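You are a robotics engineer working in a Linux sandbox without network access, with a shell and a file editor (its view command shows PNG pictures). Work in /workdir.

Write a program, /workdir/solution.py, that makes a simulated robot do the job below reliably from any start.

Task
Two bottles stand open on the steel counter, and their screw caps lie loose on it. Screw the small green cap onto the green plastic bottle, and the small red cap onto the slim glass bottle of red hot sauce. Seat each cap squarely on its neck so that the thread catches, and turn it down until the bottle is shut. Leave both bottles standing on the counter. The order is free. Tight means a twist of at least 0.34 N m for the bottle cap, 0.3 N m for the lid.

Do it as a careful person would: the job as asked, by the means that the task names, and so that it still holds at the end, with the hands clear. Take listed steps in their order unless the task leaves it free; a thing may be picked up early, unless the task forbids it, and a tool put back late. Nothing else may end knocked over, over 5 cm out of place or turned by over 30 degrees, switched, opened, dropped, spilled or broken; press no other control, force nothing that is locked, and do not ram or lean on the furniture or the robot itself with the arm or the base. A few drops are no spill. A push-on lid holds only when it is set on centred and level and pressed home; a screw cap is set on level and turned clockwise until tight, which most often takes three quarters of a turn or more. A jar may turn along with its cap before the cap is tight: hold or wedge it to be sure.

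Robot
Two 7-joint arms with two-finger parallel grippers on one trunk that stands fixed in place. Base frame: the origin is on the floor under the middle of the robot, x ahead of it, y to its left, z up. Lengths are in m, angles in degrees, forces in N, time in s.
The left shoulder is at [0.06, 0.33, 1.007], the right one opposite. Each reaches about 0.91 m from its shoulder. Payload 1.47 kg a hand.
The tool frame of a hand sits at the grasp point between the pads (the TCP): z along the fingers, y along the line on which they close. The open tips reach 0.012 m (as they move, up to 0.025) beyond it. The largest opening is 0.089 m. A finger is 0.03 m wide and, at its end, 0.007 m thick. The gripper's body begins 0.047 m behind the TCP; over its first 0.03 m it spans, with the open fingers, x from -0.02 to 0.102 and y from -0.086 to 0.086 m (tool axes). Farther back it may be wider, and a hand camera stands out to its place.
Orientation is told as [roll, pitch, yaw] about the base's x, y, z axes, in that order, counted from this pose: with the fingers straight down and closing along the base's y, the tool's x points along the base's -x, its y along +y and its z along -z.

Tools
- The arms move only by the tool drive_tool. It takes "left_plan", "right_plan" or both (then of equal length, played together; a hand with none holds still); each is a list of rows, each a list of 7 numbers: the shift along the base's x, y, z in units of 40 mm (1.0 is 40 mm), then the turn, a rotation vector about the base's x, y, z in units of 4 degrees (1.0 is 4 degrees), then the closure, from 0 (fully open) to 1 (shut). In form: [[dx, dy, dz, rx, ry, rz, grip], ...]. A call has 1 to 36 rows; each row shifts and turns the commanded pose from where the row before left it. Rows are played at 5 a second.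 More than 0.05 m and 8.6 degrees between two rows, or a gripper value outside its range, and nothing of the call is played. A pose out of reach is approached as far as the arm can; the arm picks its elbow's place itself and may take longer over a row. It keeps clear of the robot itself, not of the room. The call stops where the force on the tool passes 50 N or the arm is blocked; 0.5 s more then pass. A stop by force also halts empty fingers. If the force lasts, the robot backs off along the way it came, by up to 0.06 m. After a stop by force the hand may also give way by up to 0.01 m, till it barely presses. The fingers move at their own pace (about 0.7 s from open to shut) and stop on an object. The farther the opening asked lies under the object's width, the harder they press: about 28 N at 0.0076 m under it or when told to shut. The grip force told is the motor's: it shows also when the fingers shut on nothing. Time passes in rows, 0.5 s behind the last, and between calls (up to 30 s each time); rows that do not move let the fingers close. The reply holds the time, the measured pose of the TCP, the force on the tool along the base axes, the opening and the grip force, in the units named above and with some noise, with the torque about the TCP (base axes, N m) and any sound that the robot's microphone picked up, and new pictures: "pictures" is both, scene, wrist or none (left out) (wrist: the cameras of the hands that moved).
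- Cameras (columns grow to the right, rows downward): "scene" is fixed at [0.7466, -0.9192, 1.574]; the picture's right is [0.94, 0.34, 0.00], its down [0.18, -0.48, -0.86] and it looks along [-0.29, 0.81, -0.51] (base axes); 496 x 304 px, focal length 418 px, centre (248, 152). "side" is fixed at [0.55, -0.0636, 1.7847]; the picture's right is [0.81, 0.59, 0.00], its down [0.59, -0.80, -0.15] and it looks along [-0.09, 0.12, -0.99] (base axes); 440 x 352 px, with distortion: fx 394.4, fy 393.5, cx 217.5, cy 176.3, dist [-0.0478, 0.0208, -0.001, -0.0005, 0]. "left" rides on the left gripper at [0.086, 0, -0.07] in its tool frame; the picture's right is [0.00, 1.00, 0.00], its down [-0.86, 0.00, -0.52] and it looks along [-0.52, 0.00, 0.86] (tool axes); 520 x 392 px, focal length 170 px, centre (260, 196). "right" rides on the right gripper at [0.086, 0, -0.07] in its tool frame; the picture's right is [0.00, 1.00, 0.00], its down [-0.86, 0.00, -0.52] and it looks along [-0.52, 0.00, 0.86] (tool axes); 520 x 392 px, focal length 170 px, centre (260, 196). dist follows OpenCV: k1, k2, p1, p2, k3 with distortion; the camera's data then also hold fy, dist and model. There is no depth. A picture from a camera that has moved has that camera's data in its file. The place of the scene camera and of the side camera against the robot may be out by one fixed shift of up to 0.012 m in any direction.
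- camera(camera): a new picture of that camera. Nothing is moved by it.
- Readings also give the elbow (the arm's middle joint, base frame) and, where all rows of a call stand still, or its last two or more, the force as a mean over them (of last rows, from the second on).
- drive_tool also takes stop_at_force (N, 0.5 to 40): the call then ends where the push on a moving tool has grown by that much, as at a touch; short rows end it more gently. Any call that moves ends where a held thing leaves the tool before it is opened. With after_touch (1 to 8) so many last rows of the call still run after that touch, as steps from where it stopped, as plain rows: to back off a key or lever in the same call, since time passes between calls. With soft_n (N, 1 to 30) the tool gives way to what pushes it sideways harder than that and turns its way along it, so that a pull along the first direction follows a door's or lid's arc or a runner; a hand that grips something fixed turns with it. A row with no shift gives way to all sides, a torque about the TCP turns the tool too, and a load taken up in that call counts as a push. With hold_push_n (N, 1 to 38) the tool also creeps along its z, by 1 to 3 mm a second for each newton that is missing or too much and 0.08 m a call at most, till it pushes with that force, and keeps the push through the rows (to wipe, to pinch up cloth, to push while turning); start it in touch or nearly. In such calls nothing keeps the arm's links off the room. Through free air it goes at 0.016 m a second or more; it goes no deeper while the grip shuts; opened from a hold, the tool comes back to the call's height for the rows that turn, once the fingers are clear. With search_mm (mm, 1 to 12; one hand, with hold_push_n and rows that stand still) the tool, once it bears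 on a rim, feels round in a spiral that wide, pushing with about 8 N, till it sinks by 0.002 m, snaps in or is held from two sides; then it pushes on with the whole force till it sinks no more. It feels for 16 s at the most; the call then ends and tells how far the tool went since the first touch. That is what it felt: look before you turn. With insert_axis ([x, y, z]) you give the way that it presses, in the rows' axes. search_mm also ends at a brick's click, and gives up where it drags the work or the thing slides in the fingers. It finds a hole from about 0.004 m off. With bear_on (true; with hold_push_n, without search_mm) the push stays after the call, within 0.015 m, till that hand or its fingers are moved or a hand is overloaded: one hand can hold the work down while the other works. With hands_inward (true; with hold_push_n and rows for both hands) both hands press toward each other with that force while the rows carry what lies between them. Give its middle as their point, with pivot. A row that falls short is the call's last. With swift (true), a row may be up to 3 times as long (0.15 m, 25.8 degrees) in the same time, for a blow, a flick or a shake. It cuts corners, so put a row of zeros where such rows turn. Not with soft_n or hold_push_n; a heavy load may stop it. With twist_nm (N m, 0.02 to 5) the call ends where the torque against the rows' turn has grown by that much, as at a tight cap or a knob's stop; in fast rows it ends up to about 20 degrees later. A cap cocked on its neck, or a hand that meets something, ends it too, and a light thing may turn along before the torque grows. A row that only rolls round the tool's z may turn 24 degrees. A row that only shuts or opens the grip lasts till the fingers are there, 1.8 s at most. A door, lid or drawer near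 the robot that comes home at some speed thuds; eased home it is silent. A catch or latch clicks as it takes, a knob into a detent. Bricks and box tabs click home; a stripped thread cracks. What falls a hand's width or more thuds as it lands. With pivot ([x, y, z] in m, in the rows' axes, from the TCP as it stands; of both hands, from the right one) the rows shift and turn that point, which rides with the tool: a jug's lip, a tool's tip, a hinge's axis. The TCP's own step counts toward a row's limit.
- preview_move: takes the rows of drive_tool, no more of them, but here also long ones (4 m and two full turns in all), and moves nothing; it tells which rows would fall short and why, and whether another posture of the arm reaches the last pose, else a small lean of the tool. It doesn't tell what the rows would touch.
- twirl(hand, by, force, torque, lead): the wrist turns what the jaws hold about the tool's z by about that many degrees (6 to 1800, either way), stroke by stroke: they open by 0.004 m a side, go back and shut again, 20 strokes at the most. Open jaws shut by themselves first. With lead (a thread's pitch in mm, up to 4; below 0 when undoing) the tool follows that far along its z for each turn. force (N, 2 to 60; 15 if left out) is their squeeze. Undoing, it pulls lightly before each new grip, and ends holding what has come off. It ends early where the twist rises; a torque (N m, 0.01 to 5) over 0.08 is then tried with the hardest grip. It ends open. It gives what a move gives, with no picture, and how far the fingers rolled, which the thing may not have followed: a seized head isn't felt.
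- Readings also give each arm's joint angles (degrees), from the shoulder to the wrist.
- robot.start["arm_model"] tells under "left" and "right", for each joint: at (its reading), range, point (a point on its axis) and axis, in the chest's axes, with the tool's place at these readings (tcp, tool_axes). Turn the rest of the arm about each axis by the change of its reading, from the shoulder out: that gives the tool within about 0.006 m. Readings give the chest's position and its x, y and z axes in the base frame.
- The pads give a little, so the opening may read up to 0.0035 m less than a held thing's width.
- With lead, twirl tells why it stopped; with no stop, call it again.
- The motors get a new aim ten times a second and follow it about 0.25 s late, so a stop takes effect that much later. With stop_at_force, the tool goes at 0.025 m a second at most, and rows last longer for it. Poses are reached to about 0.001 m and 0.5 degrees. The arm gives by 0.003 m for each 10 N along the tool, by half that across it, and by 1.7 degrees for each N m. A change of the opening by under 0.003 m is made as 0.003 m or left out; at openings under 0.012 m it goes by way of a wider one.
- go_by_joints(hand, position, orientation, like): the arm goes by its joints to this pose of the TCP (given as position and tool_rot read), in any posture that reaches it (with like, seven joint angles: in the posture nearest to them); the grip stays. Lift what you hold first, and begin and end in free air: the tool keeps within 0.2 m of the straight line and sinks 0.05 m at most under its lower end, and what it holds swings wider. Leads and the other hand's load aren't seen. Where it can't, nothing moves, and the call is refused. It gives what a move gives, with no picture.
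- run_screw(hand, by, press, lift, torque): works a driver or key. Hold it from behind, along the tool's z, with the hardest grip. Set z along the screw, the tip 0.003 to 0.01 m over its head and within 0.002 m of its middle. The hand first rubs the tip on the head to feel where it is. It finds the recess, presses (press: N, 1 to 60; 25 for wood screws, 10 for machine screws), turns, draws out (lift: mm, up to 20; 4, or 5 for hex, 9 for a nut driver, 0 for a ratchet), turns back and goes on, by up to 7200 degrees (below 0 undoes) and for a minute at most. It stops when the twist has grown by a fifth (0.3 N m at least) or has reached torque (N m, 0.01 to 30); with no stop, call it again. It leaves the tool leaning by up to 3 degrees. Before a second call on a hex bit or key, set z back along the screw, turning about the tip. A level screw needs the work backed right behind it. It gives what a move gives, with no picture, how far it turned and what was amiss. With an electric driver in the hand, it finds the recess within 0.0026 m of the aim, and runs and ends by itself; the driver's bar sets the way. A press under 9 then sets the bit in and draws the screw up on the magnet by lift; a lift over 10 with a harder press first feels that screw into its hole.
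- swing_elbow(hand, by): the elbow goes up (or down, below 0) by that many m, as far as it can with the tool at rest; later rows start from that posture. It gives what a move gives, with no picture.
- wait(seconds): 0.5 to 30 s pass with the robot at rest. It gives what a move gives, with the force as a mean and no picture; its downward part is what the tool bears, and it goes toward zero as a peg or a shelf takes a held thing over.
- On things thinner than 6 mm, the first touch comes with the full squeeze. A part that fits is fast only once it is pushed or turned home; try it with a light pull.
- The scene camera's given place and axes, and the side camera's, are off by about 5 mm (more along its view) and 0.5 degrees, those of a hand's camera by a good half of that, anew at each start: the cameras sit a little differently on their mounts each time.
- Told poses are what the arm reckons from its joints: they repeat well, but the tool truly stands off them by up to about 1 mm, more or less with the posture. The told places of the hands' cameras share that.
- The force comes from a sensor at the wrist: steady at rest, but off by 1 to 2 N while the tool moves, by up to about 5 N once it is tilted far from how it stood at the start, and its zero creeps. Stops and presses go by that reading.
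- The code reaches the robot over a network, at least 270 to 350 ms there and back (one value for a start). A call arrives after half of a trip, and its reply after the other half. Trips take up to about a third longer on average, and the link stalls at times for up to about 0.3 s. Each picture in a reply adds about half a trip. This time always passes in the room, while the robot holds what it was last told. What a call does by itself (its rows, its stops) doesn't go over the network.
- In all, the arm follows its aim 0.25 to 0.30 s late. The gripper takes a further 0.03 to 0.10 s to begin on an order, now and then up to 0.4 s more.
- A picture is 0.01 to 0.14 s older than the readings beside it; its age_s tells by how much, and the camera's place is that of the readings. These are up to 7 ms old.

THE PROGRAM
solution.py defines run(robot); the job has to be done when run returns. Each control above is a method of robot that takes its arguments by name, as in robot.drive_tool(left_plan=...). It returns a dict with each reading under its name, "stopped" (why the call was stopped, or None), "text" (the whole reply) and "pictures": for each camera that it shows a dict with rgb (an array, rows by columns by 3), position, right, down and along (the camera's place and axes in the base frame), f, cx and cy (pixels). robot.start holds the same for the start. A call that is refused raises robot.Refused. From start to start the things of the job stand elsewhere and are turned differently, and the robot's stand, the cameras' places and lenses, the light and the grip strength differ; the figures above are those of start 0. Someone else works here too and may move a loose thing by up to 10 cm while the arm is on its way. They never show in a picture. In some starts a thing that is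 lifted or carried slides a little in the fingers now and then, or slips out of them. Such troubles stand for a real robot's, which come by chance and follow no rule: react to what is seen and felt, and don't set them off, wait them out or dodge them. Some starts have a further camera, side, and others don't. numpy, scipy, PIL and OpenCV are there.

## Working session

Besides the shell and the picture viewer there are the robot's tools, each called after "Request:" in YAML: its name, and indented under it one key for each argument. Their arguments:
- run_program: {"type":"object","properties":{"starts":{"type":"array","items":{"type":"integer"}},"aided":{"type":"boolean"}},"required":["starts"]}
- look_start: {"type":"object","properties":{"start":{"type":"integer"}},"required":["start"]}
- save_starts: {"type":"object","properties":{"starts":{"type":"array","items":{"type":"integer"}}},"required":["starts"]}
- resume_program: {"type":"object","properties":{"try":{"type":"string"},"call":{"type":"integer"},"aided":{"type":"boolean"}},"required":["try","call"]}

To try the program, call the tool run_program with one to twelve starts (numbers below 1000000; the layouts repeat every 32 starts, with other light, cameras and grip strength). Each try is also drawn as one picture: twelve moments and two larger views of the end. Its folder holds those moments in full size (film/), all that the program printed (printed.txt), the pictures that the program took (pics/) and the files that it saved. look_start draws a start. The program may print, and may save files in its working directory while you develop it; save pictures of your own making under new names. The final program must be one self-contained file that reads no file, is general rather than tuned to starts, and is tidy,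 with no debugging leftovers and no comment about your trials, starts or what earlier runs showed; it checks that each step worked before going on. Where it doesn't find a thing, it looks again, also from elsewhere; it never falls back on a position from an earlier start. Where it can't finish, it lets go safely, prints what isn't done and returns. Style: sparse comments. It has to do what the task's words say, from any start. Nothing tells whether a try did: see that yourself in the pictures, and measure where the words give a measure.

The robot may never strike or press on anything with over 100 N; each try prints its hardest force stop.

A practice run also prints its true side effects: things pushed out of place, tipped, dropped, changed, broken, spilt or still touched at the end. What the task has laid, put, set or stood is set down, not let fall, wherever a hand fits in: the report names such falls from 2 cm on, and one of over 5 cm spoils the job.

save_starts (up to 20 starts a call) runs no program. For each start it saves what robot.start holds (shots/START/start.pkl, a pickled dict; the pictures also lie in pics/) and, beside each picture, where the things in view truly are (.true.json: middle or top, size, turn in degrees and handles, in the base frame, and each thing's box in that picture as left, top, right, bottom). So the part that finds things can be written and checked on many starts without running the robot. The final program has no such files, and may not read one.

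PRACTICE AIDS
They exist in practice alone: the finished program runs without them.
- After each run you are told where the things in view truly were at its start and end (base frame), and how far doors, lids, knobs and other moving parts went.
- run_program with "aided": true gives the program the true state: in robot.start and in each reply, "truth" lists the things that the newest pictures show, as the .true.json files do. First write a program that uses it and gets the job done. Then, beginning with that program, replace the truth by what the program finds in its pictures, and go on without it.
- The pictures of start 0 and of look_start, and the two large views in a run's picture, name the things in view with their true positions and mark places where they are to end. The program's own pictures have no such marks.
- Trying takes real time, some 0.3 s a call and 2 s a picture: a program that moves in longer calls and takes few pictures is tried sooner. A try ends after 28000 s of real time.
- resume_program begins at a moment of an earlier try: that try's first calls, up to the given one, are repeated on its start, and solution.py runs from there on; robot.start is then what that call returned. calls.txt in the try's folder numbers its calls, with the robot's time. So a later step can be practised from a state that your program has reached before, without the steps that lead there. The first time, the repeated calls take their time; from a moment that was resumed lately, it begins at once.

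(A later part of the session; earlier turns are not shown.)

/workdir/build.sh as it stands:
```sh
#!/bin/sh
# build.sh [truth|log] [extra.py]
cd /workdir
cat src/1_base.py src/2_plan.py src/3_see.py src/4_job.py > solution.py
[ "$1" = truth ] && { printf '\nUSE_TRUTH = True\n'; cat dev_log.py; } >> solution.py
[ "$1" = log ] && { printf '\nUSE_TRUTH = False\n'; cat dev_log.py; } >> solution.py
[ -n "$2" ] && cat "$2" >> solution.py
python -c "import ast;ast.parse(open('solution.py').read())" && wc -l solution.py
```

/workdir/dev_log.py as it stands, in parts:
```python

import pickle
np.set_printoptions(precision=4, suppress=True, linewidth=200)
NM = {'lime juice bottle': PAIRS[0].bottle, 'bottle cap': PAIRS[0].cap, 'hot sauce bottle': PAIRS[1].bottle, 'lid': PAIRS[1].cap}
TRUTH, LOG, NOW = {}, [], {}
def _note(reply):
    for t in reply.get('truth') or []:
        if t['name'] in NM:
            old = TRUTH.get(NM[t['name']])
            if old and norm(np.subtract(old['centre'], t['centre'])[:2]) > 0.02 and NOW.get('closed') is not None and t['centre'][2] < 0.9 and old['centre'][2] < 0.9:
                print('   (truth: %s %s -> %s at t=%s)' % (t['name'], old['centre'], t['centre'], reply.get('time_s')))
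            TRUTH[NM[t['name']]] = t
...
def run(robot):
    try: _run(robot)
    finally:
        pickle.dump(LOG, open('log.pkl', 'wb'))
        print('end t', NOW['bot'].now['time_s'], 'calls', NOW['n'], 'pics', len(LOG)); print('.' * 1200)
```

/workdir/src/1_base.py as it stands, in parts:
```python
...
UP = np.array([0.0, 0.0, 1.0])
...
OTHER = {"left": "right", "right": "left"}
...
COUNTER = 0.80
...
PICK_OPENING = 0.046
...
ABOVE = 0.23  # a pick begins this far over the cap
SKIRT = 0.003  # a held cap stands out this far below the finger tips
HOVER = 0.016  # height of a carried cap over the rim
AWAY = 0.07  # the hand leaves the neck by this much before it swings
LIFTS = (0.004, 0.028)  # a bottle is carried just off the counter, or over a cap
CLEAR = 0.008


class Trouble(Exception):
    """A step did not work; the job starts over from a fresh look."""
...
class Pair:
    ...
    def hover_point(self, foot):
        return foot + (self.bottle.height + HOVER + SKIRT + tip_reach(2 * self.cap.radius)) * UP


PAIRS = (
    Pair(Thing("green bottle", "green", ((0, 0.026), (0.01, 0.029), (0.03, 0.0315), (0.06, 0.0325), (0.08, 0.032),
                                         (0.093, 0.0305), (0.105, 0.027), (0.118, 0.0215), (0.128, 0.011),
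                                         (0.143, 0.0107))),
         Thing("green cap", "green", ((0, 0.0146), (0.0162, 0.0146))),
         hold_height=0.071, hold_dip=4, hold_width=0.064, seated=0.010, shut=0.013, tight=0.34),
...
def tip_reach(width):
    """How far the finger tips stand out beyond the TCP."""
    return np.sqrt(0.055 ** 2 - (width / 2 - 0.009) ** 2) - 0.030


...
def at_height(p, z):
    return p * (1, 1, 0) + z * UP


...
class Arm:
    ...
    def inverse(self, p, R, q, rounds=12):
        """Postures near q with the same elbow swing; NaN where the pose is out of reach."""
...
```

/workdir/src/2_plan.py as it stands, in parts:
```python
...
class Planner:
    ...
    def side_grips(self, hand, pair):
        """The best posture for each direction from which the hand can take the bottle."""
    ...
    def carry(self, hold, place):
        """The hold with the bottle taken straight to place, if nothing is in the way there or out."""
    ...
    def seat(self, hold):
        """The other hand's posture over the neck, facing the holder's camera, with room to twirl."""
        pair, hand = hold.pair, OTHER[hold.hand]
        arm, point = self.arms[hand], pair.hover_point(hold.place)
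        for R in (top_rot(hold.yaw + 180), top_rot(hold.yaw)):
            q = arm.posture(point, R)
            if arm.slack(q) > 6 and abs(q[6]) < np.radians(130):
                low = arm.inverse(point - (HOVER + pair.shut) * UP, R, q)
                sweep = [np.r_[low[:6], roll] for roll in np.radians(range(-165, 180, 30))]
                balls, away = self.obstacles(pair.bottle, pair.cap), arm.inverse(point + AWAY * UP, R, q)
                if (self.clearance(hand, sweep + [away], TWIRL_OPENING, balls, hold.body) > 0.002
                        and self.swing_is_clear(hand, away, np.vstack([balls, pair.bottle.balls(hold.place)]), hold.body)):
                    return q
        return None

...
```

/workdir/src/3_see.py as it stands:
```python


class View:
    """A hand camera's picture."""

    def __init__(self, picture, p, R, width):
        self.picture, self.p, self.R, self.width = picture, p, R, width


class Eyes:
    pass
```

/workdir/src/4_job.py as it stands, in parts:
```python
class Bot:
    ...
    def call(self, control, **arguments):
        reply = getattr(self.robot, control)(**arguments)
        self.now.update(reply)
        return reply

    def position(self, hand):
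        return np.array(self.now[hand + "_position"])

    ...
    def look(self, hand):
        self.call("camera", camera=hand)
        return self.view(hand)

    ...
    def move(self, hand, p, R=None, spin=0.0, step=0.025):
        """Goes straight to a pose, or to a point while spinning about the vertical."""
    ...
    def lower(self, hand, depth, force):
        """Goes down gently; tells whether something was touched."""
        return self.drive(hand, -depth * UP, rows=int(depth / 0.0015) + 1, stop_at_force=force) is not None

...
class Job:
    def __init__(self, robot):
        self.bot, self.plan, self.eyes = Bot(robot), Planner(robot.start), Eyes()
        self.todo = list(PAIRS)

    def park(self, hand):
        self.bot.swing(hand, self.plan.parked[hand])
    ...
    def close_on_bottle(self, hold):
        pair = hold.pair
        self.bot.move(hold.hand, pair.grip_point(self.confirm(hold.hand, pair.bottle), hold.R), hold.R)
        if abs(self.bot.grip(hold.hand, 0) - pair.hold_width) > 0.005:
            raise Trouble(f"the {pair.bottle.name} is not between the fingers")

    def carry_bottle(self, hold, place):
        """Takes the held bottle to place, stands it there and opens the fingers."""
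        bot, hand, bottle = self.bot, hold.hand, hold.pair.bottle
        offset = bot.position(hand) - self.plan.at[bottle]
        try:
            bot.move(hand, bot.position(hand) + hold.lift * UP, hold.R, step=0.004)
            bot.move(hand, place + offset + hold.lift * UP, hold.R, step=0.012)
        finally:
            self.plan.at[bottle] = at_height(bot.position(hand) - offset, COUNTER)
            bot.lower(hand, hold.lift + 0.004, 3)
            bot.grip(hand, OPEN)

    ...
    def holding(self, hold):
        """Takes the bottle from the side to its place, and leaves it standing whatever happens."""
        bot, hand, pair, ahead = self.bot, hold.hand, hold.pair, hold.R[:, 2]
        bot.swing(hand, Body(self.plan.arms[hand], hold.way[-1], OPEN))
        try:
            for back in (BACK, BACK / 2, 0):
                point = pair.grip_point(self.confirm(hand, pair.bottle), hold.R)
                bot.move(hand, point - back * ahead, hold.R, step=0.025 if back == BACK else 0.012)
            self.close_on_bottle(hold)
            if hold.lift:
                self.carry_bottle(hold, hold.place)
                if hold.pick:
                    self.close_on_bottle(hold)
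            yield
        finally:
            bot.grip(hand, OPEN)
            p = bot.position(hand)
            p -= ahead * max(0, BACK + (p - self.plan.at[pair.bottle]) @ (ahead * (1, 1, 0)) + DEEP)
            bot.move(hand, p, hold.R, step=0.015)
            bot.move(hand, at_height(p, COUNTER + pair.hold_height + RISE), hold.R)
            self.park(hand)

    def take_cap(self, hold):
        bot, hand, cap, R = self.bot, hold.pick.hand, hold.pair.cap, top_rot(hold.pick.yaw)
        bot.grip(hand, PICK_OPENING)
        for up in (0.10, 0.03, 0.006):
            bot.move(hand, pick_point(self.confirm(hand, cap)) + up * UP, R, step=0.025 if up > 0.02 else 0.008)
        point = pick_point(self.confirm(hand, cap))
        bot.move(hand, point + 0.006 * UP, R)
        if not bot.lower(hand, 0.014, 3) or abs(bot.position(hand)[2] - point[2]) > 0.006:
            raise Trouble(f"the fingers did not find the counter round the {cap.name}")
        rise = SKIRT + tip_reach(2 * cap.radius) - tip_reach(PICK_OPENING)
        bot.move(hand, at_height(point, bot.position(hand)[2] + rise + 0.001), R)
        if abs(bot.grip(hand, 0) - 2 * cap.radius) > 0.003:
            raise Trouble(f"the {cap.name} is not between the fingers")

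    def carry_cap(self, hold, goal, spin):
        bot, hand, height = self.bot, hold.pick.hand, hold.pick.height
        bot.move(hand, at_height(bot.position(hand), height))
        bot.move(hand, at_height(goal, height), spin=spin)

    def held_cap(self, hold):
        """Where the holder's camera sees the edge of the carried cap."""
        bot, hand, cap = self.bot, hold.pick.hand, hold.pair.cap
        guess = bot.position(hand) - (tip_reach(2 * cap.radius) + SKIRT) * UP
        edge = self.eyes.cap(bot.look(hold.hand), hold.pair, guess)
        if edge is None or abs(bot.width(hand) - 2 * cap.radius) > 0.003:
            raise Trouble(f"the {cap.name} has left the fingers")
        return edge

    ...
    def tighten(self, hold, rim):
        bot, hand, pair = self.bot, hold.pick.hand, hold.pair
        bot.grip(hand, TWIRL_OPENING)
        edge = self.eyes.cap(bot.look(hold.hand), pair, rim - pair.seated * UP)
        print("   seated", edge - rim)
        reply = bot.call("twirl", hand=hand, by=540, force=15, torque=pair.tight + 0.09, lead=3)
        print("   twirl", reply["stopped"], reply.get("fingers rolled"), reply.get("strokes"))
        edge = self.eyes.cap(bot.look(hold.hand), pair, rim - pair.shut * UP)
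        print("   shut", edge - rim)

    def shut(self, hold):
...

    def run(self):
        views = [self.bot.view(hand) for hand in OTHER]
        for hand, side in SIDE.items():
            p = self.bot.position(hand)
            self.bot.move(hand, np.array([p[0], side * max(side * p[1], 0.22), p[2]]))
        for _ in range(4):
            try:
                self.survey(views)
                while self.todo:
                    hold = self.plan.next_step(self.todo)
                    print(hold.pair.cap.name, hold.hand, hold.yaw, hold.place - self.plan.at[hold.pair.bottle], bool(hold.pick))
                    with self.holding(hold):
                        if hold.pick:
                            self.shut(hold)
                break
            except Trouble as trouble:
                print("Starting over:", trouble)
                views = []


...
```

```bash
cd /workdir && python - <<'E'
s=open('src/1_base.py').read()
s=s.replace("SKIRT = 0.003  # a held cap stands out this far below the finger tips\n","")
s=s.replace("self.bottle.height + HOVER + SKIRT + tip_reach","self.bottle.height + HOVER + tip_reach").replace("HOVER = 0.016","HOVER = 0.019")
open('src/1_base.py','w').write(s)
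s=open('src/2_plan.py').read()
s=s.replace("low = arm.inverse(point - (HOVER + pair.shut) * UP, R, q)","low = arm.inverse(point - (HOVER + pair.seated) * UP, R, q)")
s+='''
    def homing(self, pair, place):
        """A move that puts the bottle back."""
        holds = sorted((h for hand in OTHER for h in self.side_grips(hand, pair)), key=lambda h: h.cost)
        return next(filter(None, (self.carry(hold, place) for hold in holds)), None)
'''
open('src/2_plan.py','w').write(s)
s=open('src/4_job.py').read()
s=s.replace("""        self.todo = list(PAIRS)
""","""        self.todo = list(PAIRS)
        self.moved = {pair: np.zeros(3) for pair in PAIRS}
""")
s=s.replace("""            self.plan.at[bottle] = at_height(bot.position(hand) - offset, COUNTER)
""","""            foot = at_height(bot.position(hand) - offset, COUNTER)
            self.moved[hold.pair] += foot - self.plan.at[bottle]
            self.plan.at[bottle] = foot
""")
s=s.replace("""            self.close_on_bottle(hold)
            if hold.lift:""","""            self.close_on_bottle(hold)
            origin = self.plan.at[pair.bottle]
            if hold.lift:""")
s=s.replace("""            yield
        finally:""","""            yield
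            if hold.pick and norm(hold.place - origin) > ASTRAY:
                self.carry_bottle(hold, origin)
        finally:""")
s=s.replace("""        rise = SKIRT + tip_reach(2 * cap.radius) - tip_reach(PICK_OPENING)
        bot.move(hand, at_height(point, bot.position(hand)[2] + rise + 0.001), R)
""","""        print("   touch", bot.position(hand)[2] - point[2], bot.now[hand + "_wrist_force"])
        give = GIVE * max(0, bot.now[hand + "_wrist_force"][2] - idle)
        bot.move(hand, at_height(point, bot.position(hand)[2] + give + 0.0015), R)
        print("   risen", bot.position(hand)[2] - point[2], bot.now[hand + "_wrist_force"])
""").replace("""        if not bot.lower(hand, 0.014, 3) or""","""        idle = bot.now[hand + "_wrist_force"][2]
        if not bot.lower(hand, 0.014, 3) or""").replace("give = GIVE *","give = 0 *")
s=s.replace("""            raise Trouble(f"the {cap.name} is not between the fingers")
""","""            raise Trouble(f"the {cap.name} is not between the fingers")
        print("   closed", bot.position(hand)[2] - point[2], bot.now[hand + "_wrist_force"])
""")
s=s.replace("guess = bot.position(hand) - (tip_reach(2 * cap.radius) + SKIRT) * UP","guess = bot.position(hand) - tip_reach(2 * cap.radius) * UP")
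s=s.replace("""        bot.move(hand, at_height(bot.position(hand), height))
        bot.move(hand, at_height(goal, height), spin=spin)
""","""        bot.move(hand, at_height(bot.position(hand), height), step=0.018)
        bot.move(hand, at_height(goal, height), spin=spin)
        bot.look(hand)
""")
s=s.replace("""        reply = bot.call("twirl",""","""        bot.move(hand, at_height(bot.position(hand), rim[2] - pair.seated + 0.003 + tip_reach(2 * pair.cap.radius)))
        bot.look(hand)
        reply = bot.call("twirl",""")
s=s.replace("""                            self.shut(hold)
                break""","""                            self.shut(hold)
                self.tidy()
                break""")
s=s.replace("""    def run(self):""","""    def tidy(self):
        \"\"\"Puts back the bottles that were moved aside.\"\"\"
        for pair in 2 * PAIRS:
            if norm(self.moved[pair]) > ASTRAY:
                hold = self.plan.homing(pair, self.plan.at[pair.bottle] - self.moved[pair])
                print("homing", pair.bottle.name, hold and (hold.hand, hold.yaw), self.moved[pair])
                if hold:
                    with self.holding(hold):
                        pass

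    def run(self):""")
s=s.replace("for _ in range(4):\n            try:","for _ in range(2):\n            try:")
open('src/4_job.py','w').write(s)
s=open('src/1_base.py').read()
s=s.replace("CLEAR = 0.008\n","ASTRAY = 0.035  # a bottle that was moved farther is put back\nCLEAR = 0.008\n")
open('src/1_base.py','w').write(s)
s=open('dev_log.py').read()
s=s.replace("import pickle\n","import pickle, builtins\n_f = open('dev.txt', 'w'); LOUD = []\ndef print(*a):\n    builtins.print(*a, file=_f, flush=True)\n    if not str(a[0]).startswith('  ') and not str(a[0]).startswith(('green cap', 'red cap', 'homing')): builtins.print(*a)\n")
s=s.replace("; print('.' * 1200)","")
s=s.replace("""            if old and norm(np.subtract(old['centre'], t['centre'])[:2]) > 0.02 and NOW.get('closed') is not None and t['centre'][2] < 0.9 and old['centre'][2] < 0.9:
                print('   (truth""","""            near = min(norm(np.subtract(reply[h + '_position'], t['centre'])) for h in OTHER) < 0.04
            if old and norm(np.subtract(old['centre'], t['centre'])[:2]) > 0.01 and not near and t['centre'][2] < 0.9:
                print('(truth""")
s=s.replace("print('end t',","""for pair in PAIRS:
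            b, c = TRUTH.get(pair.bottle), TRUTH.get(pair.cap)
            if b and c and (abs(c['centre'][2] - pair.cap.height / 2 - COUNTER - pair.bottle.height + pair.shut) > 0.0011 or c['tilt'] > 1): print('NOT SHUT?', c)
        print('end t',""")
open('dev_log.py','w').write(s)
E
./build.sh truth
```

```text
804 solution.py
```

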